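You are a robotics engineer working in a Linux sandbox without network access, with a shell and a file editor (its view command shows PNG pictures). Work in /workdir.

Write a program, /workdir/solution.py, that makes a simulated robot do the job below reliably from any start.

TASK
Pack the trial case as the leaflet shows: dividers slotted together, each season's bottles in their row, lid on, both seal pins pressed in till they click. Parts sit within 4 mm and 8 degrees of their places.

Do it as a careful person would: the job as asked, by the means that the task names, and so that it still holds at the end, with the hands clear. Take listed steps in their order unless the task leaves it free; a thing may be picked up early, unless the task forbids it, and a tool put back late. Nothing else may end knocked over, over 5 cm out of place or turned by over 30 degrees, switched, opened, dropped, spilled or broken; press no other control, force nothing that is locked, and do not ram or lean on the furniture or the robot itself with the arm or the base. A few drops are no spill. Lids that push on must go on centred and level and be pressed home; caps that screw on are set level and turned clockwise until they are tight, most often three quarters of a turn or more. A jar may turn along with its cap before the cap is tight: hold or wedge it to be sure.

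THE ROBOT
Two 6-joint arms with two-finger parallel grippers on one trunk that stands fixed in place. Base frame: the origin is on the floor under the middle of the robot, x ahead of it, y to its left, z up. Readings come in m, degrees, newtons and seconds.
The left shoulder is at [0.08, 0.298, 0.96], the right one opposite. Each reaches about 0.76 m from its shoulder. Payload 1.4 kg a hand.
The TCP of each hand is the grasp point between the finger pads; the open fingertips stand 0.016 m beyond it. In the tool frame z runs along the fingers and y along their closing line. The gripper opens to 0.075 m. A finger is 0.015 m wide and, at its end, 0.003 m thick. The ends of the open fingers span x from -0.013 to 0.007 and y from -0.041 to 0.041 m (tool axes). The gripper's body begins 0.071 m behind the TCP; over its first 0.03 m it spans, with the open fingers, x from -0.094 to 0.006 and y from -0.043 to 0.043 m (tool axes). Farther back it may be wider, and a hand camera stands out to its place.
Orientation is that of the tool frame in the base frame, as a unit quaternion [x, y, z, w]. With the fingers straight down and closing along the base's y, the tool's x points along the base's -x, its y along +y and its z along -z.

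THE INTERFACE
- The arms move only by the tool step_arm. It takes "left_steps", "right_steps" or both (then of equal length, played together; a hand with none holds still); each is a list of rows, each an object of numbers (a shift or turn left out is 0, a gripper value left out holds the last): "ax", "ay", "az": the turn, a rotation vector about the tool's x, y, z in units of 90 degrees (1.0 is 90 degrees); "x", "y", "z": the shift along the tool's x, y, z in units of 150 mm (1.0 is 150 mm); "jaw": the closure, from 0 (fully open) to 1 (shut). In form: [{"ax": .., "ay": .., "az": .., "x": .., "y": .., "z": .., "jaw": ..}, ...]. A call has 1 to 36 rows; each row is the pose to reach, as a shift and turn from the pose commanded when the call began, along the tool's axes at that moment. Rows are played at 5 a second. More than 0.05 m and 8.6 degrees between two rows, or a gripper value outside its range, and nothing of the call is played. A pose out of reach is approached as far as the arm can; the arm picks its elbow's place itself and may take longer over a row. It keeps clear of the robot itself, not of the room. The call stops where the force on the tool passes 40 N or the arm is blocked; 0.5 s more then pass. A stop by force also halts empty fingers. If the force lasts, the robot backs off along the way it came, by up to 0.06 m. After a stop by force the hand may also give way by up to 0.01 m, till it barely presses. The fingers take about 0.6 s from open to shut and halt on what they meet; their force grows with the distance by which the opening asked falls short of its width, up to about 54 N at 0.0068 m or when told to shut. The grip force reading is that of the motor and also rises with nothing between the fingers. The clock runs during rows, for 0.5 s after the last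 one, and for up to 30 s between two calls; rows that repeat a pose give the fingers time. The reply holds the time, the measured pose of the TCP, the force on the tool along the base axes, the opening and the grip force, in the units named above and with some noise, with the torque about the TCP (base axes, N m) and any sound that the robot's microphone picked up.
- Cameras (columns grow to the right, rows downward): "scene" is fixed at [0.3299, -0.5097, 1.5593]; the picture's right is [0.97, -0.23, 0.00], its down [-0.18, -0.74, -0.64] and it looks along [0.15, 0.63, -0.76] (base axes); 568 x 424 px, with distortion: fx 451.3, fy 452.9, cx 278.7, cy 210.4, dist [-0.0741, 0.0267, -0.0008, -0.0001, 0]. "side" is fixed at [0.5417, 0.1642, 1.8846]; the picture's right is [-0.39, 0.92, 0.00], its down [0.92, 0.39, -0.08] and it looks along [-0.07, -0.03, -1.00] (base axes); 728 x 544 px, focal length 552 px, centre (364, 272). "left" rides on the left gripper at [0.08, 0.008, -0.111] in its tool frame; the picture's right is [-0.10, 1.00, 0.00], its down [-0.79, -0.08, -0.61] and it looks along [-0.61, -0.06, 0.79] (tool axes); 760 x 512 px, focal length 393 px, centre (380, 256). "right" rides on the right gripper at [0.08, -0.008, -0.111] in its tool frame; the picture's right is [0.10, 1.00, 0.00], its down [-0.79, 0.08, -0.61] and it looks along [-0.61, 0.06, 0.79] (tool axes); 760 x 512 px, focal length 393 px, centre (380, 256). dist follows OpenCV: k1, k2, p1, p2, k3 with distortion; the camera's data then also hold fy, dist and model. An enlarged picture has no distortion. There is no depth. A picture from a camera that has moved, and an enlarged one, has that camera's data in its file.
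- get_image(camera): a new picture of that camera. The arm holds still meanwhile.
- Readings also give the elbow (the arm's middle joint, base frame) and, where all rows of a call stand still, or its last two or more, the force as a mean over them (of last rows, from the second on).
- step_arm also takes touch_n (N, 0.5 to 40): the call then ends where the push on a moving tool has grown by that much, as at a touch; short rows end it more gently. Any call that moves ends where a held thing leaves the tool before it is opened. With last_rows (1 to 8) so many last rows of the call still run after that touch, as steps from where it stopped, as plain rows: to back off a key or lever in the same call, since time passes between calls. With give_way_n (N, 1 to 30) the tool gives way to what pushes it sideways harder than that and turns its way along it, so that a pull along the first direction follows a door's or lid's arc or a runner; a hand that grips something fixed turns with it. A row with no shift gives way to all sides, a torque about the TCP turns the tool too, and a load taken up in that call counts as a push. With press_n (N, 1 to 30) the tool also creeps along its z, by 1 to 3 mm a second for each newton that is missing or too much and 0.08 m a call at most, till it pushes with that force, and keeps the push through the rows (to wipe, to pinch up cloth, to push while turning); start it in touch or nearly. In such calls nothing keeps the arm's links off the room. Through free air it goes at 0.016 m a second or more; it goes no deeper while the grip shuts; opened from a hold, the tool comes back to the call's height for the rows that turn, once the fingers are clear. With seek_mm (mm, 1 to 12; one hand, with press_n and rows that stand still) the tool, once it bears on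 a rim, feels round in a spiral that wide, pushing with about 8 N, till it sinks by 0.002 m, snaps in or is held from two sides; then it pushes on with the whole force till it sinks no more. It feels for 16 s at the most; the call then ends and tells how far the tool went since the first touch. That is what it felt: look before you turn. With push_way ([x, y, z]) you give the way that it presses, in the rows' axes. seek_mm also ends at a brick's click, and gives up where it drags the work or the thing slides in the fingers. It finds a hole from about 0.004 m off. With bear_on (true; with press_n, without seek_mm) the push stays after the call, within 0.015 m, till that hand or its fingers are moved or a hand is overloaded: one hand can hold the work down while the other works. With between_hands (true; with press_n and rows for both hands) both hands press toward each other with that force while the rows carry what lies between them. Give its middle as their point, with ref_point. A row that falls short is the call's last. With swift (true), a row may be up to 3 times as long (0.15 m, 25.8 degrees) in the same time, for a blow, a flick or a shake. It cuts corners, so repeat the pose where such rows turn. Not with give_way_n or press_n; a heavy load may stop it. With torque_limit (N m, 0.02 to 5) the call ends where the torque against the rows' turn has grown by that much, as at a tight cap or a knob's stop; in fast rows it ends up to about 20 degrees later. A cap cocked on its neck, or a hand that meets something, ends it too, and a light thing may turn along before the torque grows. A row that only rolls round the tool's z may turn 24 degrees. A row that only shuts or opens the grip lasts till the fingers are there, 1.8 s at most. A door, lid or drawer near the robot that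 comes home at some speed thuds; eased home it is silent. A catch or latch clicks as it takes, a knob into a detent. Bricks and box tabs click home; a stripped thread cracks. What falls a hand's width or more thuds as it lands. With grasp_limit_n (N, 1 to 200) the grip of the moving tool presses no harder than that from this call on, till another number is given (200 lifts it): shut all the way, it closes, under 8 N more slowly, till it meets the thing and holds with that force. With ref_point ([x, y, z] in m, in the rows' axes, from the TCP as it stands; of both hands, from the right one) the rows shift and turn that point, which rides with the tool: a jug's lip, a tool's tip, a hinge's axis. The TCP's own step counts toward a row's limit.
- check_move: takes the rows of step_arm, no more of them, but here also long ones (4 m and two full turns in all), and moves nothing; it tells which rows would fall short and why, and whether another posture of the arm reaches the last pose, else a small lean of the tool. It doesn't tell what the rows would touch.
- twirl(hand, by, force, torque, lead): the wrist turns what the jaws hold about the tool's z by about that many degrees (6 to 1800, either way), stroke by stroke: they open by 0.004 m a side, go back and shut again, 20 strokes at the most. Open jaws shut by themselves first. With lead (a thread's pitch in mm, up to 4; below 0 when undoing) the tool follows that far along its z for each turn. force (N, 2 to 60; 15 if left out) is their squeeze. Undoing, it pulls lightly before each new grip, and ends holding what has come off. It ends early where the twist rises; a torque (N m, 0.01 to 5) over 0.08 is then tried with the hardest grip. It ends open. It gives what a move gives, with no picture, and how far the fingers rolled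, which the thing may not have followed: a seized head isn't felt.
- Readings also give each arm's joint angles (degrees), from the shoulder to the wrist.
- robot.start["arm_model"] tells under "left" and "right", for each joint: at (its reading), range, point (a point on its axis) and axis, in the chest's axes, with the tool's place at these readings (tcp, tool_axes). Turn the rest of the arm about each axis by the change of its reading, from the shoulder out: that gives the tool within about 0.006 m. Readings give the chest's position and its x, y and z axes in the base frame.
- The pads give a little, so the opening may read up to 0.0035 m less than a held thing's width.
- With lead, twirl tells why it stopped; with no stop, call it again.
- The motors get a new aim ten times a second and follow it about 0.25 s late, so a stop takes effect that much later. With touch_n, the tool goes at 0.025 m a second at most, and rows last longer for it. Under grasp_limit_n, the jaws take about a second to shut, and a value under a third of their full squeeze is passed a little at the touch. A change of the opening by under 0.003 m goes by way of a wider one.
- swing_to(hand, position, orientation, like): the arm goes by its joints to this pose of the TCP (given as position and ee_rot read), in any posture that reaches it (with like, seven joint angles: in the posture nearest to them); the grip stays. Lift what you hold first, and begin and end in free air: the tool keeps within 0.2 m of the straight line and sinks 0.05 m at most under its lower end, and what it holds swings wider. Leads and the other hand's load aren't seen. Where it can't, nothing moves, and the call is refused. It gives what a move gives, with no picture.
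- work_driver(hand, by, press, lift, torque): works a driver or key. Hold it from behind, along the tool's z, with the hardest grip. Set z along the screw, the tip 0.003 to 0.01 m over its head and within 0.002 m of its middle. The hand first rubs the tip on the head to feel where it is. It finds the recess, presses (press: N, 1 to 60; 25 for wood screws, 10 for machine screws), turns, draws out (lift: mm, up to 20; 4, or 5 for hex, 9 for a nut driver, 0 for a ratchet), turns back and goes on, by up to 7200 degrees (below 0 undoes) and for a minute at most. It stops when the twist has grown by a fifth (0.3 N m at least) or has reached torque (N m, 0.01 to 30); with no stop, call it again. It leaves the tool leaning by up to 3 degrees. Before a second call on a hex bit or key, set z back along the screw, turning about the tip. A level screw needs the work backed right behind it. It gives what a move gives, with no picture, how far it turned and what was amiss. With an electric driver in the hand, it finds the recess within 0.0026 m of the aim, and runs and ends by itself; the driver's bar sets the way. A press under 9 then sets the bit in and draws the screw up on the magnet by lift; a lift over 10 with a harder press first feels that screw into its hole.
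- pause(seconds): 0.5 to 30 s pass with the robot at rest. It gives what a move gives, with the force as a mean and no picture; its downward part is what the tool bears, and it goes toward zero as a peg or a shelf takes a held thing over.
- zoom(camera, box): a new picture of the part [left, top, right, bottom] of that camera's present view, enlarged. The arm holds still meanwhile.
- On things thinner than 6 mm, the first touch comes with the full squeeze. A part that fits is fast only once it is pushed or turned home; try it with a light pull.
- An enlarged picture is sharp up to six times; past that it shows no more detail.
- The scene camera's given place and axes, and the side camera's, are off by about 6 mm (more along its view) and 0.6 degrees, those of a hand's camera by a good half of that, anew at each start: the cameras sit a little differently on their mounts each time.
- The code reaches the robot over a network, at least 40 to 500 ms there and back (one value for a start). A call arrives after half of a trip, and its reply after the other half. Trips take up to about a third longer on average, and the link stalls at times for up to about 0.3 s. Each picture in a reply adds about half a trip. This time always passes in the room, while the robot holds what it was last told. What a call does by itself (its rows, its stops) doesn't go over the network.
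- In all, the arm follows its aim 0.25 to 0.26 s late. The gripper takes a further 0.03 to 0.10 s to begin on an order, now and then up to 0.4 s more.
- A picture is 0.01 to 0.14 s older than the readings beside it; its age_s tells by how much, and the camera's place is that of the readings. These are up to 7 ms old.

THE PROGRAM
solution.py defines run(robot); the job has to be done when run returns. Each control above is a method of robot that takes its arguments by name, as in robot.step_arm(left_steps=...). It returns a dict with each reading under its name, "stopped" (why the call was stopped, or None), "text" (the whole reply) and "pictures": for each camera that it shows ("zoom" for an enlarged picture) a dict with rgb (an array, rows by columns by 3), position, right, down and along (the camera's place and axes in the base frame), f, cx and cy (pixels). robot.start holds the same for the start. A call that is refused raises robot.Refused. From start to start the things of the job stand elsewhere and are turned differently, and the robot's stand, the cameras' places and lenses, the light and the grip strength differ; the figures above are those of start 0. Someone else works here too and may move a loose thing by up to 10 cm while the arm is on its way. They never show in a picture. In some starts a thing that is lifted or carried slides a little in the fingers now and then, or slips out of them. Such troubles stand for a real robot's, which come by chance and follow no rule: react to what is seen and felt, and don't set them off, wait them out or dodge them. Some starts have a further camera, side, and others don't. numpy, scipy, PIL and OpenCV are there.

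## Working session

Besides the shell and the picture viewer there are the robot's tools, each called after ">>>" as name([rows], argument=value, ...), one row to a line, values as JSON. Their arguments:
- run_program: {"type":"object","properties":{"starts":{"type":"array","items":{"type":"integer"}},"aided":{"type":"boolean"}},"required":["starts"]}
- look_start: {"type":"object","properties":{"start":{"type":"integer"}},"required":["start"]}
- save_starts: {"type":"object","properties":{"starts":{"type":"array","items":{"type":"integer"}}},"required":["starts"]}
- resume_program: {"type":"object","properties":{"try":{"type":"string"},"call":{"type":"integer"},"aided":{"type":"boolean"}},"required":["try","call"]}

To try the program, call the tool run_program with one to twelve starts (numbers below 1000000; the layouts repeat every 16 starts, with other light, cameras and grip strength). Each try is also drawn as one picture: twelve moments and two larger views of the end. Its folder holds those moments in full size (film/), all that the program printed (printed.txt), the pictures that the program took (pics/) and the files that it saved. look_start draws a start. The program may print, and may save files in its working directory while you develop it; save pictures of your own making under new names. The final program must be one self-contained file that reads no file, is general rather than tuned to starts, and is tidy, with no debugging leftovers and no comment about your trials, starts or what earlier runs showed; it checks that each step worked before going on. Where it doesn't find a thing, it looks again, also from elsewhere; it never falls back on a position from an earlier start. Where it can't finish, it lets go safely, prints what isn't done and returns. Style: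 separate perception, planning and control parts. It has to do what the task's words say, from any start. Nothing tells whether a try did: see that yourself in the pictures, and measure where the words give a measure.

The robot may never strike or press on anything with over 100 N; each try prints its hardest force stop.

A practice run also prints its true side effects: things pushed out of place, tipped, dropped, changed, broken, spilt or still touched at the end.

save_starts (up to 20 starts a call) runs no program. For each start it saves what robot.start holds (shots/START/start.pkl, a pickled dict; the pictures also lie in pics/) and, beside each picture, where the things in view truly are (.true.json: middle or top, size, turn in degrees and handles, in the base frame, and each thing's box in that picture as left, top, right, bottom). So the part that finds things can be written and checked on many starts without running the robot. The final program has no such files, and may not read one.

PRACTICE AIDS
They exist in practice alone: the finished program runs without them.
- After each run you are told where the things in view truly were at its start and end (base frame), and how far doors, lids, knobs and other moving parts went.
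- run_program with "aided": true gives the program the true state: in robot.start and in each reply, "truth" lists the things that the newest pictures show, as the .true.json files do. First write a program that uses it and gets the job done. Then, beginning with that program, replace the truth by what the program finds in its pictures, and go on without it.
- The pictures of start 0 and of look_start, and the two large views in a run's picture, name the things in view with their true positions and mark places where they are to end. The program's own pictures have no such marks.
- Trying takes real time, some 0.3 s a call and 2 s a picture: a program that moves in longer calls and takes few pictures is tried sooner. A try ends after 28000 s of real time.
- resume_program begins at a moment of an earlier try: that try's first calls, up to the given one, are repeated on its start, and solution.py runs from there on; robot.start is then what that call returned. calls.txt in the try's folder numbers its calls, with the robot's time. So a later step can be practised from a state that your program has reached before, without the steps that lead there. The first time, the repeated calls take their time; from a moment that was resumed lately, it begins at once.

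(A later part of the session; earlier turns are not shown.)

```bash
cd /workdir && cat src/f_kinematics.py src/g_planning.py
```

```text
# ======================================================================================
# Planning: the arms' reach and errors
# ======================================================================================


class Linkage:
    """An arm's joints: a swivel, three parallel hinges, a side hinge and a roll."""

    JOINTS = [0, 1, 3, 4, 5, 6]
    STIFFNESS = np.array([80, 80, 80, 11, 11, 11])  # N m per radian

    def __init__(self, start, side):
        model = start["arm_model"][side]
        chest = pose(start["chest position"], np.array(start["chest axes"]).T)
        self.angles = np.array(model["at"])[self.JOINTS] * DEG
        self.limits = np.array(model["range"])[self.JOINTS] * DEG
        self.points = carry(chest, model["point"])[self.JOINTS]
        self.axes = unit(np.array(model["axis"])[self.JOINTS] @ chest[:3, :3].T)
        self.tool = chest @ pose(model["tcp"], rot(rotvec(np.array(model["tool_axes"]).T)))
        self.foot, shoulder, elbow, wrist, side_hinge, roll = self.points
        crossing = roll + self.axes[5] * (self.axes[5] @ (side_hinge - roll))
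        self.shoulder = np.array([norm((shoulder - self.foot)[:2]), shoulder[2]])
        self.lengths = norm(elbow - shoulder), norm(wrist - elbow), norm(crossing - wrist)
        self.crossing = carry(inverse(self.tool), crossing)
        angles, _, axes, _ = self.posture(self.tool)
        self.signs = np.sign(np.sum(axes * self.axes, -1))
        self.zeros = self.angles - self.signs * angles

    def posture(self, tools):
        """Geometric joint angles, joint places and axes for tool frames, and the length the arm has to spare."""
        upper, fore, hand = self.lengths
        fingers, closing = tools[..., :3, 2], tools[..., :3, 1]
        crossing = tools[..., :3, :3] @ self.crossing + tools[..., :3, 3]
        out = unit((crossing - self.foot) * [1, 1, 0])
        hinge = np.cross(EZ, out)
        side = unit(np.cross(hinge, fingers))
        link = np.cross(side, hinge)
        wrist = crossing - hand * link
        shoulder = self.foot * [1, 1, 0] + self.shoulder[0] * out + self.shoulder[1] * EZ
        span = norm(wrist - shoulder)
        bend = np.arccos(np.clip((span ** 2 - upper ** 2 - fore ** 2) / (2 * upper * fore), -1, 1))

        def angle(v, a, b):
            return np.arctan2(np.sum(v * b, -1), np.sum(v * a, -1))

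        lift = angle(wrist - shoulder, EZ, out) - np.arctan2(fore * np.sin(bend), upper + fore * np.cos(bend))
        elbow = shoulder + upper * (np.sin(lift)[..., None] * out + np.cos(lift)[..., None] * EZ)
        angles = [angle(out, EX, EY), lift, bend, wrap(angle(link, EZ, out) - lift - bend),
                  angle(fingers, link, -hinge), angle(closing, np.cross(fingers, side), -side)]
        places = [np.broadcast_to(self.foot, wrist.shape), shoulder, elbow, wrist, crossing, crossing]
        axes = [np.broadcast_to(EZ, wrist.shape), hinge, hinge, hinge, side, fingers]
        return np.stack(angles, -1), np.stack(places, -2), np.stack(axes, -2), upper + fore - span

    def joints(self, tools):
        return self.zeros + self.signs * self.posture(tools)[0]

    def tools(self, joints):
        frames = np.eye(4)
        for point, axis, turn in zip(self.points, self.axes, (joints - self.angles).T):
            frames = frames @ pose(point, rot(np.multiply.outer(turn, axis))) @ pose(-point)
        return frames @ self.tool

    def ease(self, tools):
        """How far inside its reach the arm is: 0 at a joint's end, fully stretched or folded up, 1 well within."""
        angles, _, _, spare = self.posture(tools)
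        angles = self.zeros + self.signs * angles
        room = np.minimum(angles - self.limits[:, 0], self.limits[:, 1] - angles).min(-1)
        camera_room = norm((tools[..., :3, :3] @ CAMERA + tools[..., :3, 3] - self.foot)[..., :2]) - 0.09
        return np.min([room / (20 * DEG), spare / 0.05, camera_room / 0.05], axis=0)

    def within_reach(self, tools):
        """The tool frames, drawn toward the arm's foot and off the joints' ends where they would be out of reach."""
        for _ in range(4):
            _, places, _, spare = self.posture(tools)
            out = unit((places[..., 4, :] - self.foot) * [1, 1, 0])
            tools = shifted(tools, np.minimum(spare - 4 * MM, 0)[..., None] * out)
        return self.tools(np.clip(self.joints(tools), self.limits[:, 0] + DEG, self.limits[:, 1] - DEG))

    def balls(self, tools):
        """Middles and radii of balls that cover the wrist, its motor and the arm."""
        _, places, axes, _ = self.posture(tools)
        _, shoulder, elbow, wrist, crossing, _ = np.moveaxis(places, -2, 0)
        middles = [crossing - 0.055 * axes[..., 4, :], (shoulder + elbow) / 2]
        middles += [wrist + share * (elbow - wrist) for share in np.linspace(0, 1, 5)]
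        return np.stack(middles, -2), np.full(len(middles), 0.045)

    def error_slopes(self, tools):
        """The twist of the tool for each joint's offset, and for the sag of shoulder and elbow under gravity."""
        _, places, axes, _ = self.posture(tools)
        slopes = np.concatenate([np.cross(axes, tools[..., None, :3, 3] - places), axes], -1)
        levers = norm((places[..., 4:5, :] - places[..., 1:3, :])[..., :2]) / 0.4
        return np.swapaxes(np.concatenate([slopes, slopes[..., 1:3, :] * levers[..., None]], -2), -1, -2)

    def give(self, tools):
        """The twist by which the tool yields to an upward force of one newton."""
        slopes = self.error_slopes(tools)[..., :6]
        return np.sum(slopes * slopes[..., 2:3, :] / self.STIFFNESS, -1)


class Calibration:
    """Where the tool truly is for a reading, as learned from pictures of the case.

    A Kalman filter over the joints' offsets, the sag, the shift of the stand and of the tool, and a smooth remainder.
    """

    JOINTS = np.array([1, 1, 1, 3, 2, 4, 0.5, 0.5]) * DEG
    TOOL = spread(1, 0.3)
    REMAINDER = spread(0.5, 0.15)
    NOISE = spread(0.35, 0.12)
    WAVES = 16

    def __init__(self, linkage, stand_doubt):
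        self.linkage = linkage
        self.stand = spread((stand_doubt, stand_doubt, 4), (0.1, 0.1, 0.7))
        random = np.random.default_rng(1)
        self.waves = 2 * random.normal(size=(6, self.WAVES)), random.uniform(0, 2 * np.pi, self.WAVES)
        self.mean = np.zeros(self.slopes(linkage.tool).shape[1])
        self.covariance = np.eye(len(self.mean))

    def slopes(self, readings):
        axes = readings[..., :3, :3]
        tool = np.concatenate([axes @ self.TOOL[:3], axes @ self.TOOL[3:]], -2)
        waves = np.cos(self.linkage.joints(readings) @ self.waves[0] + self.waves[1]) * np.sqrt(2 / self.WAVES)
        remainder = (self.REMAINDER[..., None] * waves[..., None, None, :]).reshape(tool.shape[:-1] + (6 * self.WAVES,))
        return np.concatenate([np.broadcast_to(self.stand, tool.shape), self.linkage.error_slopes(readings) * self.JOINTS,
                               tool, remainder], -1)

    def true(self, readings):
        return nudged(readings, self.slopes(readings) @ self.mean)

    def aim(self, tools):
        """The readings at which the tool truly has these frames."""
        readings = tools
        for _ in range(3):
            readings = nudged(tools, -self.slopes(readings) @ self.mean)
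        return readings

    def doubt(self, readings):
        slopes = self.slopes(readings)
        return np.linalg.cholesky(slopes @ self.covariance @ np.swapaxes(slopes, -1, -2) + self.NOISE ** 2)

    def learn(self, reading, twist, covariance):
        """Takes in a fit that began with doubt(reading) and ended with this twist and covariance."""
        doubt = self.doubt(reading)
        gain = self.covariance @ self.slopes(reading).T @ inverse(doubt @ doubt.T)
        self.mean = self.mean + gain @ twist
        self.covariance = self.covariance - gain @ (doubt @ doubt.T - covariance) @ gain.T

    def take_stand_shift(self):
        """Gives the level shift that all readings share, and leaves it out from now on."""
        shift = self.stand[:3, :2] @ self.mean[:2]
        self.mean[:2] = 0
        return shift
# ======================================================================================
# Planning: clearance, routes, viewpoints and grips
# ======================================================================================


@dataclass
class Move:
    """One pick and place."""
    cost: float
    part: Part = None
    arm: object = None
    approach: np.ndarray = None  # the tool in the part's frame, before the fingers shut
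    hold: np.ndarray = None  # the part in the tool's frame, once they have
    goal: np.ndarray = None
    final: bool = True

    def __lt__(self, other):
        return self.cost < other.cost


class Planner:
    """Chooses poses and ways for the arms among the parts, which it shares with the job."""

    def __init__(self, arms, parts):
        self.arms = arms
        self.parts = parts
        self.ground = None  # triangles between the things as first found, where there is sure to be bench

    def other(self, arm):
        return next(other for other in self.arms if other is not arm)

    def blocks(self, *ignored):
        return [CHEST] + [block for part in self.parts if part not in ignored for block in part.blocks]

    @staticmethod
    def balls(arm, tools, opening):
        hand, hand_radii = hand_balls(arm.side, opening)
        links, link_radii = arm.linkage.balls(tools)
        return np.concatenate([carry(tools, hand), links], -2), np.r_[hand_radii, link_radii]

    def gap(self, middles, radii, *ignored):
        """For each row of balls, the least distance to the bench and all that stands on it (0.05 m at most)."""
        least = np.minimum((middles[..., 2] - radii).min(-1) - BENCH + 2 * MM, 0.05)
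        low = middles[..., 2] - radii < BENCH + 0.13
        rows, low_radii = np.nonzero(low)[0], np.broadcast_to(radii, low.shape)[low]
        for block in self.blocks(*ignored):
            if block.half.max() > 0.15:
                least = np.minimum(least, (block.distance(middles) - radii).min(-1))
            else:
                np.minimum.at(least, rows, block.distance(middles[low]) - low_radii)
        return least

    def clearance(self, arm, tools, opening, *ignored):
        return self.gap(*self.balls(arm, tools, opening), arm.load, *ignored)

    def apart(self, arm, tools, other_tool):
        """How far the arm, at each of these tool frames, keeps from the other arm."""
        middles, radii = self.balls(arm, tools, FULL_OPENING)
        others, other_radii = self.balls(self.other(arm), other_tool, FULL_OPENING)
        return np.min([(norm(middles - middle) - radii - radius).min(-1)
                       for middle, radius in zip(others, other_radii)], axis=0)

    def raised(self, arm, tools, extra):
        """The tool frames, lifted till the hand and its load pass over everything on the bench."""
        middles, radii = self.balls(arm, tools, arm.opening)
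        lack = BENCH + 0.145 + extra - (middles[..., 2] - radii).min(-1)
        if arm.load:
            lack = np.maximum(lack, BENCH + 0.125 + extra - carry(tools, arm.load_points)[..., 2].min(-1))
        return shifted(tools, np.maximum(lack, 0)[..., None] * EZ)

    def detour(self, arm, goal, radius, extra):
        """Up, in to a radius about the arm's foot, round by the joints, out again and down."""
        ends = self.raised(arm, np.array([arm.tool, goal]), extra)
        out = (ends[:, :3, 3] - arm.linkage.foot) * [1, 1, 0]
        surplus = np.maximum(norm(out) - max(radius, norm(out).min()), 0)
        joints = arm.linkage.joints(arm.aim(shifted(ends, -surplus[:, None] * unit(out))))
        swing = arm.linkage.tools(np.linspace(*joints, int(np.ptp(joints, axis=0).max() / (3 * DEG)) + 2))
        swing = self.raised(arm, arm.calibration.true(swing), extra)
        return (between(arm.tool, ends[0], 25 * MM) + paced([ends[0], *swing, ends[1]]) + [ends[1]]
                + between(ends[1], goal, 20 * MM))

    def route(self, arm, goal):
        """Tool frames that lead from where the hand is to the goal, clear of all things."""
        def room(way):
            way = arm.calibration.true(arm.aim(np.array(way)))
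            gaps = [self.clearance(arm, way, arm.opening), self.apart(arm, way, self.other(arm).tool) - 0.03]
            if arm.load:
                gaps.append(self.gap(carry(way, arm.load_points), 0.0, arm.load))
            gaps = np.min(gaps, axis=0)
            return gaps.min() - min(gaps[0] - 2 * MM, gaps[-1] - 2 * MM, 15 * MM)

        ways = []
        for radius, extra in ((0.55, 0), (0.42, 0), (0.3, 0.03), (0.55, 0.07)):
            ways.append(self.detour(arm, goal, radius, extra))
            if room(ways[-1]) > 0:
                return ways[-1]
        return max(ways, key=room)

    @staticmethod
    def parking(arm):
        """A tool frame high up at the robot's side."""
        yaw = 60 * np.sign(arm.linkage.foot[1])
        return pose(arm.linkage.foot + rot(yaw * DEG * EZ) @ [0.26, 0, 0.08], hand_axes(yaw, 10))

    def viewpoints(self, arm, target, distances, tilts=(0, 10, 20, 30)):
        """Comfortable tool frames from which the hand's camera has the target in clear view."""
        axes = np.array([hand_axes(yaw, tilt) for yaw in range(-135, 136, 15) for tilt in tilts])
        tools = np.concatenate([pose(target - axes @ (CAMERA + distance * GAZE), axes) for distance in distances])
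        ahead = tools[:, 0, 3] > CHEST.frame[0, 3] + CHEST.half[0] + 0.04
        tools = tools[ahead & (arm.linkage.ease(arm.calibration.aim(tools)) > 0.4)]
        return tools[self.clearance(arm, tools, FULL_OPENING) > 0.03]

    def calibration_poses(self, arm, case, count):
        """High viewpoints of the case that tell most about the arm's errors, in a handy order."""
        tools = self.viewpoints(arm, carry(case.frame, 0.05 * EZ), (0.25, 0.3, 0.35, 0.42), (0, 12, 24, 36))
        tools = tools[tools[:, 2, 3] > BENCH + 0.16]
        slopes = inverse(spread(1, 0.25)) @ arm.calibration.slopes(tools)
        covariance, chosen = arm.calibration.covariance, []
        for _ in range(count):
            expected = slopes @ covariance @ np.swapaxes(slopes, 1, 2) + np.eye(6)
            best = np.argmax(np.linalg.slogdet(expected)[1] - 8 * norm(tools[:, :3, 3] - case.frame[:3, 3]))
            covariance = covariance - covariance @ slopes[best].T @ inverse(expected[best]) @ slopes[best] @ covariance
            chosen.append(tools[best])
            slopes[best] = 0
        return sorted(chosen, key=lambda tool: arm.linkage.joints(tool)[5])

    def overview(self, target, distances):
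        """The arm and tool frame that look most steeply and squarely at a place on the bench."""
        options = []
        for arm in self.arms:
            for tool in self.viewpoints(arm, target, distances):
                if tool[2, 3] > BENCH + 0.16:
                    options.append((lean_of(tool @ pose(axes=FINGERS_DOWN)) + 0.3 * abs(arm.linkage.joints(tool)[5])
                                    + norm(target - arm.linkage.foot), arm, tool))
        return min(options, key=lambda option: option[0])[1:] if options else (None, None)

    def side_view(self, arm, target):
        """A tool frame from which the arm sees the target past the other hand, and across that hand's line of sight."""
        holder = self.other(arm)
        tools = np.concatenate([arm.tool[None], self.viewpoints(arm, target, (0.26, 0.32, 0.4), (10, 20, 30, 40))])
        sights = carry(tools, [CAMERA])[:, 0] - target
        middles, radii = self.balls(holder, holder.tool, holder.opening)
        bulk = middles[radii > 0] - target
        blocked = (norm(np.cross(unit(sights)[:, None], bulk)) < radii[radii > 0] + 0.03) & (sights @ bulk.T > 0)
        screened = [block.screens(target, target + sights, 5 * MM) for block in self.blocks(holder.load)]
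        costs = (3 * norm(sights) + 3 * (blocked.any(1) | np.any(screened, 0)) + 2 * np.abs(unit(sights)[:, 2] - 0.6)
                 - 1.5 * np.sqrt(np.abs(unit(sights) @ holder.tool[:3, 1]))
                 + 20 * (1 + np.sum(unit(sights) * (tools[:, :3, :3] @ GAZE), 1))
                 + 100 * np.maximum(0.08 - self.apart(arm, tools, holder.tool), 0))
        costs[0] -= 0.25
        return tools[np.argmin(costs)]

    def strain(self, arm, part, tools, steadiness):
        """How awkward it is to hold the part with the tool at each frame and to lift it: infinite if it can't be done.

        Steadiness weighs how far the wrist is from standing over the TCP, which makes it yield sideways to a push.
        """
        shape, tools = tools.shape[:-2], tools.reshape(-1, 4, 4)
        costs = np.full(len(tools), np.inf)
        usable = np.flatnonzero((arm.linkage.ease(tools) > -0.5) & (tools[:, 2, 2] < -0.2))
        aims = arm.calibration.aim(tools[usable])
        ease = np.minimum(arm.linkage.ease(aims), arm.linkage.ease(shifted(aims, part.kind.rise * EZ)))
        usable, aims, ease = usable[ease > 0.1], aims[ease > 0.1], ease[ease > 0.1]
        middles, radii = self.balls(arm, tools[usable], part.kind.width + part.kind.slack)
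        room = np.min([self.gap(middles + lift * MM * EZ, radii, part) for lift in (0, 15, 35, 70)], axis=0)
        wrist = (arm.linkage.joints(aims) - arm.linkage.limits.mean(1))[:, 4:] / DEG
        slant = np.arccos(aims[:, 2, :3] @ unit(arm.linkage.crossing))
        posture = steadiness * slant ** 2 + np.sum((wrist / [90, 180]) ** 2, 1)
        costs[usable] = np.where(room > 2 * MM, posture + 3 * np.exp(-ease / 0.3) + 4 * np.exp(-room / (5 * MM)), np.inf)
        return costs.reshape(shape)

    def grip_options(self, arm, part, frame, steadiness, swivels=(0,)):
        """For each grip on the part at this frame: the least strain, and the tool frame that has it."""
        tools = frame @ part.kind.symmetries @ part.kind.grips[:, None]
        tools = np.concatenate([nudged(tools, np.r_[0, 0, 0, swivel * DEG * EZ]) for swivel in swivels], 1)
        costs = self.strain(arm, part, tools, steadiness) + np.repeat(np.abs(swivels) / 40, len(part.kind.symmetries))
        return costs.min(1), tools[np.arange(len(tools)), costs.argmin(1)]

    def direct_move(self, part, start, goal):
        """The easiest way to take the part from one frame to the other in one grip."""
        moves = []
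        for arm in self.arms:
            pick_costs, picks = self.grip_options(arm, part, start, 1, part.kind.swivels)
            place_costs, places = self.grip_options(arm, part, goal, 3)
            best = np.argmin(pick_costs + place_costs)
            hold = inverse(part.kind.grips[best])
            moves.append(Move(pick_costs[best] + place_costs[best], part, arm, inverse(start) @ picks[best], hold,
                              places[best] @ hold))
        return min(moves)

    def resting_places(self, part):
        """Frames at which the part may be set down for a while: in its stand, or on free spots of the bench."""
        if part.kind in STANDS:
            stand, places = STANDS[part.kind]
            frames = next(other for other in self.parts if other.kind is stand).frame @ pose(np.array(places) * MM)
            taken = np.array([other.frame[:3, 3] for other in self.parts if other.kind is part.kind and other is not part])
            return [frame for frame in frames if norm(taken.reshape(-1, 3) - frame[:3, 3]).min(initial=1) > 20 * MM]
        spots = grid(*BENCH_AREA, 20 * MM, BENCH)
        spots = spots[self.ground.find_simplex(spots[:, :2]) >= 0]
        room = np.min([block.distance(spots + 10 * MM * EZ) for block in self.blocks(part)], axis=0)
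        room -= max(norm(block.frame[:2, 3]) + block.half[:2].max() for block in part.kind.blocks)
        reach = np.array([norm((spots - arm.linkage.foot)[:, :2]) for arm in self.arms])
        worth = np.where(room > 25 * MM, 2 * np.minimum(room, 0.07) - reach.max(0) - reach.min(0), -np.inf)
        frames = []
        while np.isfinite(worth.max()) and len(frames) < 8:
            frames.append(pose(spots[np.argmax(worth)]))
            worth[norm(spots - frames[-1][:3, 3]) < 0.07] = -np.inf
        return frames

    def move_aside(self, part, goal):
        """The first of two moves that take the part to the goal by way of a resting place, with the cost of both."""
        moves = [Move(np.inf, part)]
        for rest in self.resting_places(part):
            moves.append(self.direct_move(part, part.frame, rest))
            moves[-1].final = False
            if np.isfinite(moves[-1].cost):
                moves[-1].cost = 0.6 * moves[-1].cost + self.direct_move(part, rest, goal).cost + 1
        return min(moves)

    def next_move(self, kind, colour, goal):
        """The easiest move that brings a loose part of this kind and colour to the goal, or nearer to it."""
        parts = [part for part in self.parts if part.kind is kind and part.colour == colour and not part.packed]
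        moves = [Move(np.inf)] + [self.direct_move(part, part.frame, goal) for part in parts]
        if min(moves).cost > 4:
            moves += [self.move_aside(part, goal) for part in parts]
        return min(moves)

    def pick_strain(self, part):
        return min(self.grip_options(arm, part, part.frame, 1)[0].min() for arm in self.arms)

    def shut_in(self, case):
        """The bottles and pins that will be hard to get at once the case stands full, each with that strain."""
        lid = Part(LID, case.frame @ LID_PLACE)
        later = Planner(self.arms, [part for part in self.parts if part.kind.grips is None] + [lid])
        strains = {part: later.pick_strain(part) for part in self.parts if part.kind.probes is not None
                   and not part.packed and norm(part.frame[:3, 3] - case.frame[:3, 3]) < 0.27}
        return {part: strain for part, strain in strains.items() if strain > 3}


def paced(frames, step=42 * MM, turn=7.5 * DEG):
    """The way through the frames, in even strides that are as long as a row may be."""
    twists = [twist_to(a, b) for a, b in zip(frames, frames[1:])]
    marks = np.cumsum([0] + [max(norm(twist[:3]) / step, norm(twist[3:]) / turn, 1e-6) for twist in twists])
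    places = np.interp(np.linspace(0, marks[-1], int(marks[-1]) + 2)[1:], marks, np.arange(len(frames))) - 1e-9
    return [nudged(frames[int(place)], place % 1 * twists[int(place)]) for place in places]
```

```bash
cd /workdir && cat src/h_control.py src/j_job.py
```

```text
# ======================================================================================
# Control
# ======================================================================================


class Mishap(Exception):
    """A step went wrong; it may be tried again."""


class Missing(Mishap):
    """A part isn't where it should be, so the bench needs a new look."""


class Arm:
    """One arm with its gripper and camera. Tool frames are true ones; readings and commands are the motors' own."""

    def __init__(self, robot, side, readings):
        self.robot, self.side, self.readings = robot, side, readings
        self.linkage = Linkage(robot.start, side)
        self.calibration = Calibration(self.linkage, 20)
        self.command = self.reading
        self.mount = inverse(self.reading) @ View(robot.start["pictures"][side]).pose
        self.load = None
        self.hold = np.eye(4)

    def read(self, name):
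        return self.readings[f"{self.side}_{name}"]

    @property
    def reading(self):
        return pose(self.read("position"), Rotation.from_quat(self.read("ee_rot")).as_matrix())

    @property
    def tool(self):
        return self.calibration.true(self.reading)

    @property
    def opening(self):
        return self.read("width")

    @property
    def load_points(self):
        """Points on the held part's bulk, in the tool frame."""
        lattice = np.array(list(itertools.product((-1, 0, 1), (-1, -0.5, 0, 0.5, 1), (-1, 1))))
        return np.vstack([carry(self.hold @ block.frame, lattice * (block.half - 0.2 * block.radius * (EX + EY)))
                          for block in self.load.kind.blocks])

    @property
    def weight(self):
        return self.load.kind.weight if self.load else 0.0

    @property
    def push(self):
        """The force with which hand and load bear down, judged by how far the soft arm is bent."""
        return (self.reading[2, 3] - self.command[2, 3]) / self.linkage.give(self.reading)[2] + self.weight

    def aim(self, tools):
        return self.linkage.within_reach(self.calibration.aim(tools))

    def bearing(self, readings, force):
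        """The commands at which the arm comes to these readings while it bears down with a force."""
        return self.linkage.within_reach(nudged(readings, (self.weight - force) * self.linkage.give(readings)))

    def play(self, commands, opening=None):
        """Sends the commanded frames as rows, and notes what became of the load."""
        frames = [self.command, *commands]
        frames = [frame for a, b in zip(frames, frames[1:]) for frame in between(a, b, 48 * MM, 8.4 * DEG)] + frames[-1:]
        for first in range(0, len(frames), 36):
            chunk = np.array(frames[first:first + 36])
            steps = inverse(self.command) @ chunk
            numbers = np.c_[steps[:, :3, 3] / 0.15, rotvec(steps[:, :3, :3]) / (90 * DEG)]
            rows = [dict(zip(("x", "y", "z", "ax", "ay", "az"), row)) for row in numbers.tolist()]
            if opening is not None:
                rows[0]["jaw"] = float(np.clip(1 - opening / FULL_OPENING, 0, 1))
            reply = self.robot.step_arm(**{f"{self.side}_steps": rows})
            self.readings.update(reply)
            self.command = self.reading if reply["stopped"] else chunk[-1]
            part = self.load
            if part and self.opening < 0.25 * part.kind.width:
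                self.load = None
                raise Missing(f"the {part.kind.name} left the fingers")
            if part:
                part.frame = self.tool @ self.hold
                part.clicked |= any(sound in str(reply.get("heard")) for sound in ("snap", "click"))
            if reply["stopped"]:
                raise Mishap(f"the {self.side} arm {reply['stopped']}")

    def follow(self, tools, opening=None):
        """Moves through free air."""
        aims = self.aim(np.array(tools))
        self.play(self.bearing(aims, 0), opening)
        lag = twist_to(self.reading, aims[-1])
        if norm(lag[:3]) > 14 * MM or norm(lag[3:]) > 3 * DEG:
            self.command = self.reading

    def head_for(self, tool, step=10 * MM):
        """Goes straight for the frame, allowing for how far the arm now rests off its command."""
        goal = self.linkage.within_reach(nudged(self.command, twist_to(self.reading, self.aim(tool))))
        self.play(between(self.command, goal, step, 3 * DEG))

    def settle(self, tool, tolerance=1.3 * MM):
        """Brings the hand onto the frame, in spite of the joints' friction. Its height matters less."""
        for _ in range(5):
            miss = twist_to(self.tool, tool)
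            if norm(miss * [1, 1, 0.5, 0.08, 0.08, 0.08]) < tolerance:
                break
            self.head_for(tool)

    def rise(self, height):
        self.follow(between(self.tool, shifted(self.tool, height * EZ), 10 * MM))

    def lower(self, tool, force):
        """Goes down past the frame in short stages, till something bears the hand. Gives the height that is left."""
        free = self.push
        for _ in range(14):
            left = self.tool[2, 3] - tool[2, 3]
            if left < -MM or self.push - free > min(force, 1 + 0.8 * max(left, 0) / MM):
                break
            self.head_for(shifted(tool, max(left - 14 * MM, -4 * MM) * EZ), 5 * MM)
        return self.tool[2, 3] - tool[2, 3]

    def insert(self, tool, mouth, force):
        """Lowers the load into its seat from over the mouth; where it catches, backs off and tries a little aside."""
        height = mouth
        for aside in np.vstack([np.zeros((2, 3)), 1.5 * MM * circle(4), 3 * MM * circle(6)]):
            self.settle(shifted(tool, aside + (height + 4 * MM) * EZ))
            height = self.lower(shifted(tool, aside), force)
            if height < 4 * MM:
                return True
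            self.rise(4 * MM)
        return False

    def press_home(self):
        """Bears straight down on the load, harder and harder till it clicks, and eases off again."""
        seat = self.reading
        for force in range(4, 29, 4):
            drift = twist_to(self.reading, seat) * [1, 1, 0, 1, 1, 1]
            self.play([nudged(self.command, 0.7 * drift + (self.push - force) * self.linkage.give(seat))])
            if self.load.clicked or seat[2, 3] - self.reading[2, 3] > 9 * MM:
                break
        self.play(between(self.command, self.reading, 15 * MM))

    def set_fingers(self, opening):
        self.play([self.command], opening)

    def look(self, box=None):
        """A picture from the hand's camera, or an enlarged part of one."""
        if box is None:
            view = View(self.robot.get_image(camera=self.side)["pictures"][self.side])
        else:
            view = View(self.robot.zoom(camera=self.side, box=box)["pictures"]["zoom"])
        view.reading, view.opening = self.reading, self.opening
        return self.placed(view)

    def placed(self, view):
        """The hand's view with its true camera pose and with the gripper masked out."""
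        tool, doubt = self.calibration.true(view.reading), self.calibration.doubt(view.reading)
        self.set_camera(view, tool, doubt @ doubt.T)
        view.hidden[:] = 0
        for body in gripper_bodies(self.side, view.opening):
            view.hide(carry(tool, body))
        return view

    def set_camera(self, view, tool, covariance):
        view.pose = tool @ self.mount
        carried = twist_map(tool[:3, 3], pose(view.eye))
        view.covariance = carried @ covariance @ carried.T
# ======================================================================================
# The job
# ======================================================================================


class Job:
    def __init__(self, robot):
        self.robot = robot
        readings = dict(robot.start)
        self.arms = [Arm(robot, side, readings) for side in ("left", "right")]
        self.parts = []
        self.planner = Planner(self.arms, self.parts)
        self.case = None
        self.scene_pose = View(robot.start["pictures"]["scene"]).pose

    def travel(self, arm, goal, opening=None):
        """Takes the hand to the goal over all things, after parking the other hand if that is in the way."""
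        if np.allclose(arm.tool, goal):
            return
        other, way = self.planner.other(arm), self.planner.route(arm, goal)
        if not other.load and self.planner.apart(arm, np.array(way + [shifted(goal, -0.08 * EZ)]), other.tool).min() < 0.05:
            other.follow(self.planner.route(other, self.planner.parking(other)))
            way = self.planner.route(arm, goal)
        arm.follow(way, opening)

    def park(self, arm):
        goal = self.planner.parking(arm)
        if norm(arm.tool[:3, 3] - goal[:3, 3]) > 0.05:
            self.travel(arm, goal)

    def scene_view(self):
        view = View(self.robot.get_image(camera="scene")["pictures"]["scene"])
        view.pose = self.scene_pose
        return view

    def find_case(self):
        view = View(self.robot.start["pictures"]["scene"])
        self.case, fit = find_by_outline(CASE, [view], range(-20, 21, 5))
        behind = carry(self.case.frame, [(0.12, -0.3, 0), (0.35, 0.2, 0)])
        leaflet, fit = find_by_outline(LEAFLET, [view], range(-21, 22, 3), area=behind)
        self.parts += [self.case, leaflet]

    def calibrate(self, arm):
        """Learns the camera's mount and the arm's errors from a round of pictures of the case."""
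        views = []
        for tool, opening in zip(self.planner.calibration_poses(arm, self.case, 7), itertools.cycle((75, 6, 40))):
            self.travel(arm, tool, opening * MM)
            views.append(arm.look())
        arm.mount, fit = fit_mount(arm.side, arm.mount, views[:5])
        for first in range(len(views)):
            arm.calibration = Calibration(arm.linkage, 20)
            waiting = views[first:] + views[:first]
            for view in waiting * 2:
                if view in waiting and self.learn(arm, arm.placed(view), search_edges):
                    waiting.remove(view)
            if len(waiting) < 3:
                return views
        raise Mishap(f"the {arm.side} hand's camera doesn't find the case")

    def learn(self, arm, view, method=fit_edges):
        """Improves the arm's calibration if the view shows the case well."""
        tool = view.pose @ inverse(arm.mount)
        fit = fit_camera(view, self.case, tool, arm.calibration.doubt(view.reading), self.planner.blocks(self.case), method)
        if fit.matched < 60 or fit.support < 0.62:
            return False
        arm.calibration.learn(view.reading, fit.twist, fit.covariance)
        arm.set_camera(view, nudged(tool, fit.twist), fit.covariance)
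        return True

    def get_ready(self):
        for arm in self.arms:
            self.park(arm)
        self.find_case()
        views = []
        for arm in self.arms:
            views += [(arm, view) for view in self.calibrate(arm)]
            if arm is self.arms[0]:
                shift = arm.calibration.take_stand_shift()
                for part in self.parts:
                    part.frame = shifted(part.frame, -shift)
                self.scene_pose = shifted(self.scene_pose, -shift)
            self.park(arm)
        return [arm.placed(view) for arm, view in views]

    def look_around(self):
        """Views that cover the bench."""
        places = carry(self.case.frame, [(x, y, 0) for y in (-0.52, -0.26, 0, 0.3) for x in (-0.12, 0.12)])
        stations = [self.planner.overview(place, (0.38,)) for place in places]
        views = []
        for arm in self.arms:
            for viewer, tool in stations:
                if viewer is arm:
                    self.travel(arm, tool, 6 * MM)
                    views.append(arm.look())
            self.park(arm)
        return views

    def first(self, kind):
        return next(part for part in self.parts if part.kind is kind)

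    def find_fixtures(self, views):
        scene = views[-1]
        fit = fit_camera(scene, self.case, scene.pose, spread(7, 0.6), method=search_edges)
        scene.pose = self.scene_pose = nudged(scene.pose, fit.twist)
        leaflet = self.first(LEAFLET)
        leaflet.frame, _ = fit_part(leaflet, best_views(leaflet, views, 4), ON_BENCH, method=search_edges)
        front = carry(self.case.frame, [(-0.2, -0.05, 0), (-0.1, 0.05, 0)])
        for kind, area in ((RACK, BENCH_AREA), (HOLDER, front)):
            part, fit = find_by_outline(kind, views, range(-10, 11, 5), self.planner.blocks(), area)
            self.parts.append(part)
        self.parts += [Part(kind, self.first(RACK).frame @ pose((x * MM, 0, 6 * MM))) for x, kind in RACK_SLOTS]

    def survey(self, earlier=()):
        views = self.look_around() + [self.scene_view()]
        if earlier:
            self.find_fixtures(views)
        self.parts[:] = [part for part in self.parts if part.packed or part.kind not in (LID, BOTTLE, PIN)]
        wanted = collections.Counter((kind, colour) for kind, colour, _ in self.open_steps())
        if wanted[LID, None]:
            self.parts.append(find_by_outline(LID, views, range(0, 180, 7), self.planner.blocks())[0])
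        wanted = {key: count for key, count in wanted.items() if key[1]}
        self.parts += find_by_colour(wanted, [*earlier, *views[:-1]], self.parts)
        if earlier:
            self.planner.ground = Delaunay([part.frame[:2, 3] for part in self.parts])
        self.shut_in = self.planner.shut_in(self.case)

    def open_steps(self):
        return PACKING_ORDER[sum(part.packed for part in self.parts):]

    def look(self, arm):
        """A picture from the hand's camera, with the other hand masked out, and placed by the case if that shows."""
        view, other = arm.look(), self.planner.other(arm)
        for body in gripper_bodies(other.side, other.opening):
            view.hide(carry(other.tool, body))
        for middle, radius in zip(*self.planner.balls(other, other.tool, other.opening)):
            if radius:
                view.hide(middle + radius * circle(8) @ view.pose[:3, :3].T)
        self.learn(arm, view)
        return view

    def sight(self, part, arms, doubt, pivot=None):
        """Measures the part's frame with the cameras of these arms."""
        frame = locate(part, [self.look(arm) for arm in arms], doubt, self.planner.blocks(part), pivot)
        if frame is None:
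            raise Missing(f"the {part.kind.name} doesn't show where it should be")
        part.frame = frame

    def grasp(self, move):
        arm, part, kind = move.arm, move.part, move.part.kind
        self.travel(arm, shifted(part.frame @ move.approach, 45 * MM * EZ), kind.width + kind.slack)
        self.sight(part, [arm], spread((6, 6, 3), (0.5, 0.5, 3)))
        tool = part.frame @ move.approach
        arm.settle(shifted(tool, 24 * MM * EZ), 2 * MM)
        arm.settle(tool)
        arm.set_fingers(0)
        if not max(kind.width - 4 * MM, MM) < arm.opening < kind.width + 2 * MM:
            arm.set_fingers(kind.width + kind.slack)
            raise Missing(f"the fingers missed the {kind.name}")
        arm.load, arm.hold = part, move.hold

    def release(self, arm):
        kind, arm.load = arm.load.kind, None
        arm.set_fingers(kind.width + min(kind.slack, 14 * MM))
        arm.rise(40 * MM)

    def place(self, move):
        arm, other, part, kind = move.arm, self.planner.other(move.arm), move.part, move.part.kind

        def tool(height):
            return shifted(move.goal, height * EZ) @ inverse(arm.hold)

        self.travel(arm, tool(kind.rise + 5 * MM))
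        self.travel(other, self.planner.side_view(other, part.frame[:3, 3]), FULL_OPENING)
        self.sight(part, self.arms, spread((4, 2, 4), (1.5, 5, 1.5)), arm.tool)
        arm.hold = inverse(arm.tool) @ part.frame
        arm.settle(tool(kind.rise), 2 * MM)
        if not arm.insert(tool(0), kind.mouth, 6 - 2 * kind.weight):
            raise Mishap(f"the {kind.name} doesn't go in")
        self.release(arm)
        self.sight(part, self.arms, spread(2, 1.5))

    def seal(self, pin, goal):
        """Takes the pin that stands in its hole in the steadiest grip, and presses it in."""
        move = self.planner.direct_move(pin, pin.frame, goal)
        self.grasp(move)
        move.arm.press_home()
        self.release(move.arm)
        self.sight(pin, [move.arm], spread(2, 1.5))
        if not pin.clicked:
            raise Mishap("the pin didn't click")

    def advance(self):
        """Makes the next move of the packing order."""
        kind, colour, place = self.open_steps()[0]
        goal = self.case.frame @ place
        move = self.early_move() or self.planner.next_move(kind, colour, goal)
        if not np.isfinite(move.cost):
            raise Missing(f"there is no {kind.name} within reach")
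        self.grasp(move)
        move.arm.rise(30 * MM)
        self.place(move)
        if move.final:
            if kind is PIN and not move.part.clicked:
                self.seal(move.part, goal)
            if norm(carry(move.part.frame - goal, kind.blocks[0].frame[:3, 3])) > 4 * MM or lean_of(move.part.frame) > 6 * DEG:
                raise Mishap(f"the {kind.name} isn't seated")
            move.part.packed = True

    def early_move(self):
        """A move that fetches a part from behind the case while that is still easy, if there is one."""
        for part, later in self.shut_in.items():
            if self.planner.pick_strain(part) < later - 1:
                place = next(place for _, colour, place in self.open_steps() if colour == part.colour)
                move = self.planner.move_aside(part, self.case.frame @ place)
                if np.isfinite(move.cost):
                    del self.shut_in[part]
                    return move
        return None
```

```bash
cd /workdir && cat dev/rec.py dev/e5.py dev/resume.py dev/ev.py dev/t6.py dev/ba.py dev/util.py dev/ed.py; ls runs | tail; ls shots; df -h . | tail -1
```

```text
import pickle, time, functools, traceback, io, base64, zlib
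np.set_printoptions(precision=1,suppress=True,linewidth=220)
U=np.diag(spread(1,1))
TRACE=[]; REC=[None]; MARKS={}; FITS=[]; JOB=[None]
def note(*a):
    r=REC[0]; TRACE.append(f"[{len(r.log)-1+r.base} {r.clock:.0f}s] "+' '.join(str(round(x,2)) if isinstance(x,float) else str(x) for x in a))
class Rec:
    def __init__(s,robot):
        s._r=robot; s.log=[]; s.base=0; s.start=robot.start; s.Refused=robot.Refused; s.clock=0; s._add('start',{},robot.start); REC[0]=s
    def _add(s,n,k,r):
        d={a:b for a,b in r.items() if a!='pictures'}; s.clock=r.get('clock',s.clock)
        for c,p in r.get('pictures',{}).items(): p['id']=(len(s.log),c)
        d['pictures']={c:{a:b for a,b in p.items() if a!='rgb'} for c,p in r.get('pictures',{}).items()}
        s.log.append((n,k,d))
    def __getattr__(s,n):
        f=getattr(s._r,n)
        def g(**k):
            r=f(**k); s._add(n,k,r)
            if r.get('stopped'): note('STOP',r['stopped'])
            for a in r:
                if 'sound' in a or 'heard' in a: note('SOUND',r[a])
            return r
        return g
    def save(s):
        pickle.dump(s.log,open('log.pkl','wb')); pickle.dump((MARKS,FITS),open('marks.pkl','wb')); open('trace.txt','w').write('\n'.join(TRACE)+'\n')
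def freeze(job):
    names={id(v):k for k,v in globals().items() if isinstance(v,Kind) or isinstance(v,type) and v.__module__==Kind.__module__}; names[id(job.robot)]='ROBOT'
    class P(pickle.Pickler):
        def persistent_id(s,o): return names.get(id(o))
        def reducer_override(s,o): return (object.__new__,(type(o),),o.__dict__) if id(type(o)) in names else NotImplemented
    for k in ('pictures','truth'): job.arms[0].readings.pop(k,None)
    b=io.BytesIO(); P(b).dump(job); return zlib.compress(b.getvalue())
def thaw(blob,robot):
    class Q(pickle.Unpickler):
        def persistent_load(s,k): return robot if k=='ROBOT' else globals()[k]
    return Q(io.BytesIO(zlib.decompress(blob))).load()
def mark(job,name):
    r=REC[0]; MARKS[name]=(len(r.log)-1+r.base,freeze(job)); note('MARK',name)
def spy(owner,name,show=None,before=None):
    old=owner[name] if isinstance(owner,dict) else getattr(owner,name)
    def new(*a,**k):
        if before: before(*a,**k)
        r=old(*a,**k)
        if show: show(r,*a,**k)
        return r
    owner.__setitem__(name,new) if isinstance(owner,dict) else setattr(owner,name,new)
def fs(f): return f"{f.twist/U} sup {f.support:.2f} n {f.shown}"
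def rel(T): T=inverse(JOB[0].case.frame)@T; return np.r_[T[:3,3]/MM,rotvec(T[:3,:3])/DEG]
def desc(T):
    R=T[:3,:3]; hd=np.cross(R[:,1],EZ); return f"h{np.degrees(np.arctan2(hd[1],hd[0])):.0f} t{np.degrees(np.arctan2(R[:,2]@unit(hd),-R[2,2])):.0f}"
def caller(): return [f.name for f in traceback.extract_stack(limit=8) if f.name not in('new','<lambda>','caller','on_fit','<listcomp>')][-1]
def on_fit(r,part,views,*a,**k):
    c=caller()
    if c not in('best_rest','find_by_outline'):
        note('fit',len(FITS),c,part.kind.name,fs(r[1]),'at',rel(r[0])); FITS.append((part.kind.name,r[0],[(v.id,v.pose) for v in views],JOB[0].case.frame))
spy(View,'__init__',lambda r,v,p:setattr(v,'id',p.get('id')))
spy(Job,'__init__',lambda r,j,*a:JOB.__setitem__(0,j))
spy(Mishap,'__init__',before=lambda e,*a:note('MISHAP',*a))
spy(globals(),'fit_part',on_fit)
spy(globals(),'fit_camera',lambda r,*a,**k:note('cam',a[0].id[1],fs(r)))
spy(globals(),'fit_mount',lambda r,*a,**k:note('mount',a[0],fs(r[1])))
spy(globals(),'find_by_outline',lambda r,*a,**k:note('outline',a[0].name,r[0].frame[:3,3]/MM,rotvec(r[0].frame[:3,:3])/DEG,fs(r[1])))
spy(globals(),'find_by_colour',lambda r,*a,**k:note('colour',*[f"{p.colour}{rel(p.frame)[:3].round().astype(int)}" for p in r]))
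spy(Arm,'head_for',lambda r,a,T,*x,**k:note(' go',caller(),a.side,'miss',twist_to(T,a.tool)/U,'lag',twist_to(a.command,a.reading)[:3]/MM,'F',np.array(a.read('wrist_force')),k or ''))
spy(Arm,'set_fingers',lambda r,a,o,*x,**k:note(' fingers',o/MM,a.opening/MM,a.read('finger_force')))
spy(Job,'pick',before=lambda j,m,p:note('PICK',p.kind.name,p.colour,m.arm.side,m.cost,rel(p.frame)[:3],desc(p.frame@m.approach),'->',rel(m.goal)[:3],desc(m.goal@inverse(m.hold))))
def run(robot):
    robot=Rec(robot); t=time.time(); c=time.process_time()
    try: main(robot)
    except Exception: note(traceback.format_exc()); print(traceback.format_exc()[-300:])
    finally: note('real',time.time()-t,'cpu',time.process_time()-c); robot.save()
def resumed(robot):
    robot.base,blob=STATE; job=JOB[0]=thaw(base64.b64decode(blob),robot); return job
STATE=None
def main(robot):
    if STATE: job=resumed(robot)
    else: job=Job(robot); job.survey(job.get_ready())
    for i in range(sum(p.packed for p in job.parts),LAST):
        mark(job,i); job.pack(*PACKING_ORDER[i])
    mark(job,LAST)
LAST=20
"""resume.py run mark [python line]: appends the job state of that mark to solution.py"""
import sys,pickle,base64,glob
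run=glob.glob(f'/workdir/runs/{sys.argv[1]}')[0]; M=pickle.load(open(run+'/marks.pkl','rb'))[0]; k=sys.argv[2]
n,b=M[int(k) if k.isdigit() else k]
open('/workdir/solution.py','a').write(f"\nSTATE=({n},{base64.b64encode(b)!r})\n"+'\n'.join(sys.argv[3:])+'\n'); print(run,'call',n)
"""ev.py runglob: errors of logged fits against truth (aided runs);  show(run,ids) draws fits"""
from ba import *
import sys,re
np.set_printoptions(precision=1,suppress=True,linewidth=220)
K={k.name:k for k in (LEAFLET,RACK,LID,LONG,SHORT,BOTTLE,PIN,HOLDER,CASE)}
def errors(run):
    log=load(run); F=pickle.load(open(run+'/marks.pkl','rb'))[1]; s=int(run.split('start')[1].split('_')[0]); tr=open(run+'/trace.txt').read()
    for i,(n,T,V,C) in enumerate(F):
        if n not in('bottle','long divider','short divider'): continue
        m=carry(inverse(C)@T,[0,0,.049 if n=='bottle' else .028])+[*CASES[s%16],.74]
        q=min((np.array(q['centre']) for q in log[V[0][0][0]][2]['truth']),key=lambda c:norm(c-m))
        g=re.search(rf'fit {i} (\S+).*(sup \S+ n \d+)',tr); d=re.findall(r'PICK.*(left|right).*(h\S+ t\S+) ->.*(h\S+ t\S+)',tr[:g.start()])[-1]
        yield i,n[:5],g[1],d[0],d[1 if g[1]=='pick' else 2],(m-q)/MM,g[2]
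def show(run,ids,half=110,k=2,cols=4):
    run=glob.glob('/workdir/runs/'+run)[0]; log=load(run); F=pickle.load(open(run+'/marks.pkl','rb'))[1]; ims=[]
    for i in ids:
        n,T,V,C=F[i]; p=Part(K[n],T)
        for (c,cam),P in V:
            v=View(rgb(log[c][2]['pictures'][cam])); v.pose=P; c=np.clip(v.project(p.blocks[0].frame[:3,3]),half,v.size-half) if half else 0
            ims.append(draw(v,[p],box=(*(c-half),*(c+half)) if half else None,k=k))
    montage(ims,cols,'/workdir/tmp/a.png')
if __name__=='__main__':
    for run in sorted(glob.glob('/workdir/runs/'+sys.argv[1])):
        for e in errors(run):
            if len(sys.argv)<3 or e[2]==sys.argv[2]: print(*e)
from ba import *
import sys
def desc(a,T):
    R=T[:3,:3]; hd=np.cross(R[:,1],EZ); h=np.degrees(np.arctan2(hd[1],hd[0])); t=np.degrees(np.arctan2(R[:,2]@unit(hd),-R[2,2]))
    return f"h{h:.0f} t{t:.0f} e{a.linkage.ease(a.calibration.aim(T)):.1f}"
if __name__=='__main__':
  for s in SETS[int(sys.argv[1])::2] if len(sys.argv)<3 else map(int,sys.argv[2:]):
    job,views=world(s); P=job.planner; t=time.time(); out=[f'== {s}']; C=job.case.frame; job.parts.append(Part(HOLDER,C@pose((-.15,0,0))))
    P.ground=Delaunay([p.frame[:2,3] for p in job.parts]); job.shut_in=P.shut_in(job.case); rel=lambda T:((inverse(C)@T)[:3,3]/MM).round().astype(int)
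    while job.open_steps():
        kind,col,G=job.open_steps()[0]; G=C@G
        e=job.early_move(); m=e or P.next_move(kind,col,G); p=m.part
        if m.cost>99:
            p=next(p for p in job.parts if p.kind is kind and p.colour==col and not p.packed); out.append(f'FAIL {kind.name} {rel(p.frame)} {p.frame[:3,2].round(1)} {P.pick_strain(p)}'); p.frame=G; p.packed=True; continue
        kind=p.kind; o=kind.width+kind.slack
        if m.cost>4.5 or not m.final:
            out.append(f"{'EARLY ' if e else ''}{kind.name[:5]} {p.colour} {rel(p.frame)} {m.arm.side} {m.cost:.1f} pick {desc(m.arm,p.frame@m.approach)} c{P.clearance(m.arm,(p.frame@m.approach)[None],o,p)[0]/MM:.0f} place {desc(m.arm,m.goal@inverse(m.hold))} c{P.clearance(m.arm,(m.goal@inverse(m.hold))[None],o,p)[0]/MM:.0f} {'' if m.final else rel(m.goal)}")
        p.frame=m.goal; p.packed=m.final; job.shut_in.pop(p,None)
        if kind is PIN and m.final:
            m=P.direct_move(p,p.frame,G); out[0]+=f" seal {m.arm.side[0]} {m.cost:.1f} {desc(m.arm,p.frame@m.approach)} c{P.clearance(m.arm,(p.frame@m.approach)[None],o,p)[0]/MM:.0f}"
    print('\n'.join(out),f'{time.time()-t:.0f}s',flush=True)
from util import *
from sol import *
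import time
U=np.diag(spread(1,1))
def overlay(view,items,k=1,gamma=0.7,box=None):
    """items: (sight, camera-from-shape frame[, colour])"""
    im=view.rgb[:,:,::-1]; o=np.zeros(2)
    if box is not None:
        box=[int(max(0,b)) for b in box]; im=im[box[1]:box[3],box[0]:box[2]]; o=np.array(box[:2])
    im=cv2.resize(im,None,fx=k,fy=k,interpolation=cv2.INTER_CUBIC); im=(255*(im/255.)**gamma).astype(np.uint8)
    for s,T,*c in items:
        P,px,n=s.visible(T)
        if not len(P): continue
        off,st=edge_candidates(view,px,n,3); ok=((abs(off)<1.3)&(st>0.15)).any(1)
        for q,g in zip(px,ok):
            q=((q-o+0.5)*k-0.5)*16
            cv2.circle(im,(int(q[0]),int(q[1])),14,(c[0] if c else (0,255,0)) if g else (0,0,255),-1,cv2.LINE_AA,4)
    return im
def draw(view,parts,**kw): return overlay(view,[(Sight(view,p.kind.shape),inverse(view.pose)@p.frame) for p in parts],**kw)
def tool(d,h): return pose(d[h+'_position'],Rotation.from_quat(d[h+'_ee_rot']).as_matrix())
def shot(s): return pickle.load(open(f'/workdir/shots/{s}/start.pkl','rb'))
CASES=[(.53,.2),(.43,.25),(.48,.15),(.48,.15),(.43,.15),(.53,.15),(.53,.1),(.43,.25),(.48,.2),(.53,.15),(.48,.2),(.53,.15),(.48,.15),(.53,.05),(.53,.2),(.53,.15)]
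def yaw(T): return np.degrees(np.arctan2(T[1,0],T[0,0]))
SETS=[0,1,18,19,20,5,22,24,9,26,27,28,13,30,31]
def dataset(s):
    import types
    d=pickle.load(open(f'/workdir/dev/data/{s}.pkl','rb'))
    for p in d['start']['pictures'].values(): rgb(p)
    job=Job(types.SimpleNamespace(start=d['start'])); job.arms[0].readings.update(d['last'])
    for a,(M,m,c) in zip(job.arms,d['arms']): a.mount,a.calibration.mean,a.calibration.covariance=M,m,c; a.command=a.reading
    job.parts+=[Part(CASE,d['parts'][0]),Part(LEAFLET,d['parts'][1])]; job.case=job.parts[0]; views=[]
    for p,h,(r,w) in zip(d['pics'],d['sides'],d['readings']):
        v=View(rgb(p)); v.reading,v.opening=r,w; views.append(job.arms[h=='right'].placed(v))
    return job,views
def truth(s):
    t=json.load(open(glob.glob(f'/workdir/shots/{s%16}/pics/*side*.true.json')[0])); return t if isinstance(t,list) else t['things']
def world(s):
    """job with all found parts"""
    job,views=dataset(s); F={**pickle.load(open('/workdir/dev/data/found0.pkl','rb')),**pickle.load(open('/workdir/dev/data/found1.pkl','rb'))}[s]
    K={k.name:k for k in (LEAFLET,RACK,LID,LONG,SHORT,BOTTLE,PIN)}
    job.parts[1:]=[Part(K[n],T,c) for n,T,c in F]
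    return job,views
import pickle, glob, json, os, cv2, numpy as np
np.set_printoptions(precision=4,suppress=True,linewidth=220)
def load(run):
    """log entries with rgb put back"""
    log=pickle.load(open(f'{run}/log.pkl','rb'))
    fs=sorted(glob.glob(f'{run}/pics/*.png'),key=lambda f:int(os.path.basename(f).split('_')[0]))
    first=[f for f in fs if os.path.basename(f).startswith('000_')]
    rest=[f for f in fs if f not in first]
    need=sum(len(d['pictures']) for n,k,d in log[1:])
    rest=rest[len(rest)-need:]
    for i,(n,k,d) in enumerate(log):
        for c,p in d['pictures'].items():
            p['file']=f'{run}/pics/000_{c}.png' if i==0 else rest.pop(0)
    return log
def rgb(p):
    if 'rgb' not in p: p['rgb']=cv2.imread(p['file'])[:,:,::-1].copy()
    return p
def ray(p,u,v):
    d=p['along']+p['right']*(u-p['cx'])/p['f']+p['down']*(v-p['cy'])/p['f']; return d/np.linalg.norm(d)
def onz(p,u,v,z):
    d=ray(p,u,v); return p['position']+d*(z-p['position'][2])/d[2]
def tri(*obs):
    A=np.zeros((3,3)); b=np.zeros(3)
    for p,u,v in obs:
        d=ray(p,u,v); M=np.eye(3)-np.outer(d,d); A+=M; b+=M@p['position']
    return np.linalg.solve(A,b)
def montage(ims,n,out,maxw=1560):
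    h=max(i.shape[0] for i in ims); w=max(i.shape[1] for i in ims); P=[]
    for i in ims:
        c=np.zeros((h,w,3),np.uint8); c[:i.shape[0],:i.shape[1]]=i; P.append(c)
    while len(P)%n: P.append(np.zeros((h,w,3),np.uint8))
    M=np.vstack([np.hstack(P[k:k+n]) for k in range(0,len(P),n)])
    if M.shape[1]>maxw:
        s=maxw/M.shape[1]; M=cv2.resize(M,None,fx=s,fy=s,interpolation=cv2.INTER_AREA)
    cv2.imwrite(out,M)
def crop(f,box,k,gamma=0.6,grid=20):
    im=cv2.imread(f) if isinstance(f,str) else f
    x0,y0,x1,y1=box
    c=cv2.resize(im[y0:y1,x0:x1],None,fx=k,fy=k,interpolation=cv2.INTER_CUBIC)
    c=(255*(c/255.)**gamma).astype(np.uint8)
    if grid:
        for x in range(-(-x0//grid)*grid,x1,grid):
            cv2.putText(c,str(x),(int((x-x0)*k)-10,10),0,0.3,(0,0,255),1)
            for y in range(-(-y0//grid)*grid,y1,grid):
                cv2.circle(c,(int((x-x0)*k),int((y-y0)*k)),1,(0,0,255),-1)
        for y in range(-(-y0//grid)*grid,y1,grid): cv2.putText(c,str(y),(0,int((y-y0)*k)+3),0,0.3,(0,0,255),1)
    return c
def sub(f,a,b):
    f='/workdir/'+f; s=open(f).read(); assert s.count(a)==1,(f,a,s.count(a)); open(f,'w').write(s.replace(a,b))
def cut(f,a,b,new):
    """replace from the start of a up to the start of b (None = end)"""
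    f='/workdir/'+f; s=open(f).read(); assert s.count(a)==1,(f,a,s.count(a)); i=s.index(a); j=len(s) if b is None else s.index(b,i+1); open(f,'w').write(s[:i]+new+s[j:])
009_start27
009_start28
009_start30
009_start31
009_start5
010_start0
010_start12
010_start4
011_start4
012_start4
0
1
10
1000
11
12
123456
13
14
15
16
17
18
19
2
20
21
22
23
24
25
26
27
28
29
3
30
31
4
5
54321
6
7
777777
8
9
/dev/vda        252G  2.2G   79G   3% /
```

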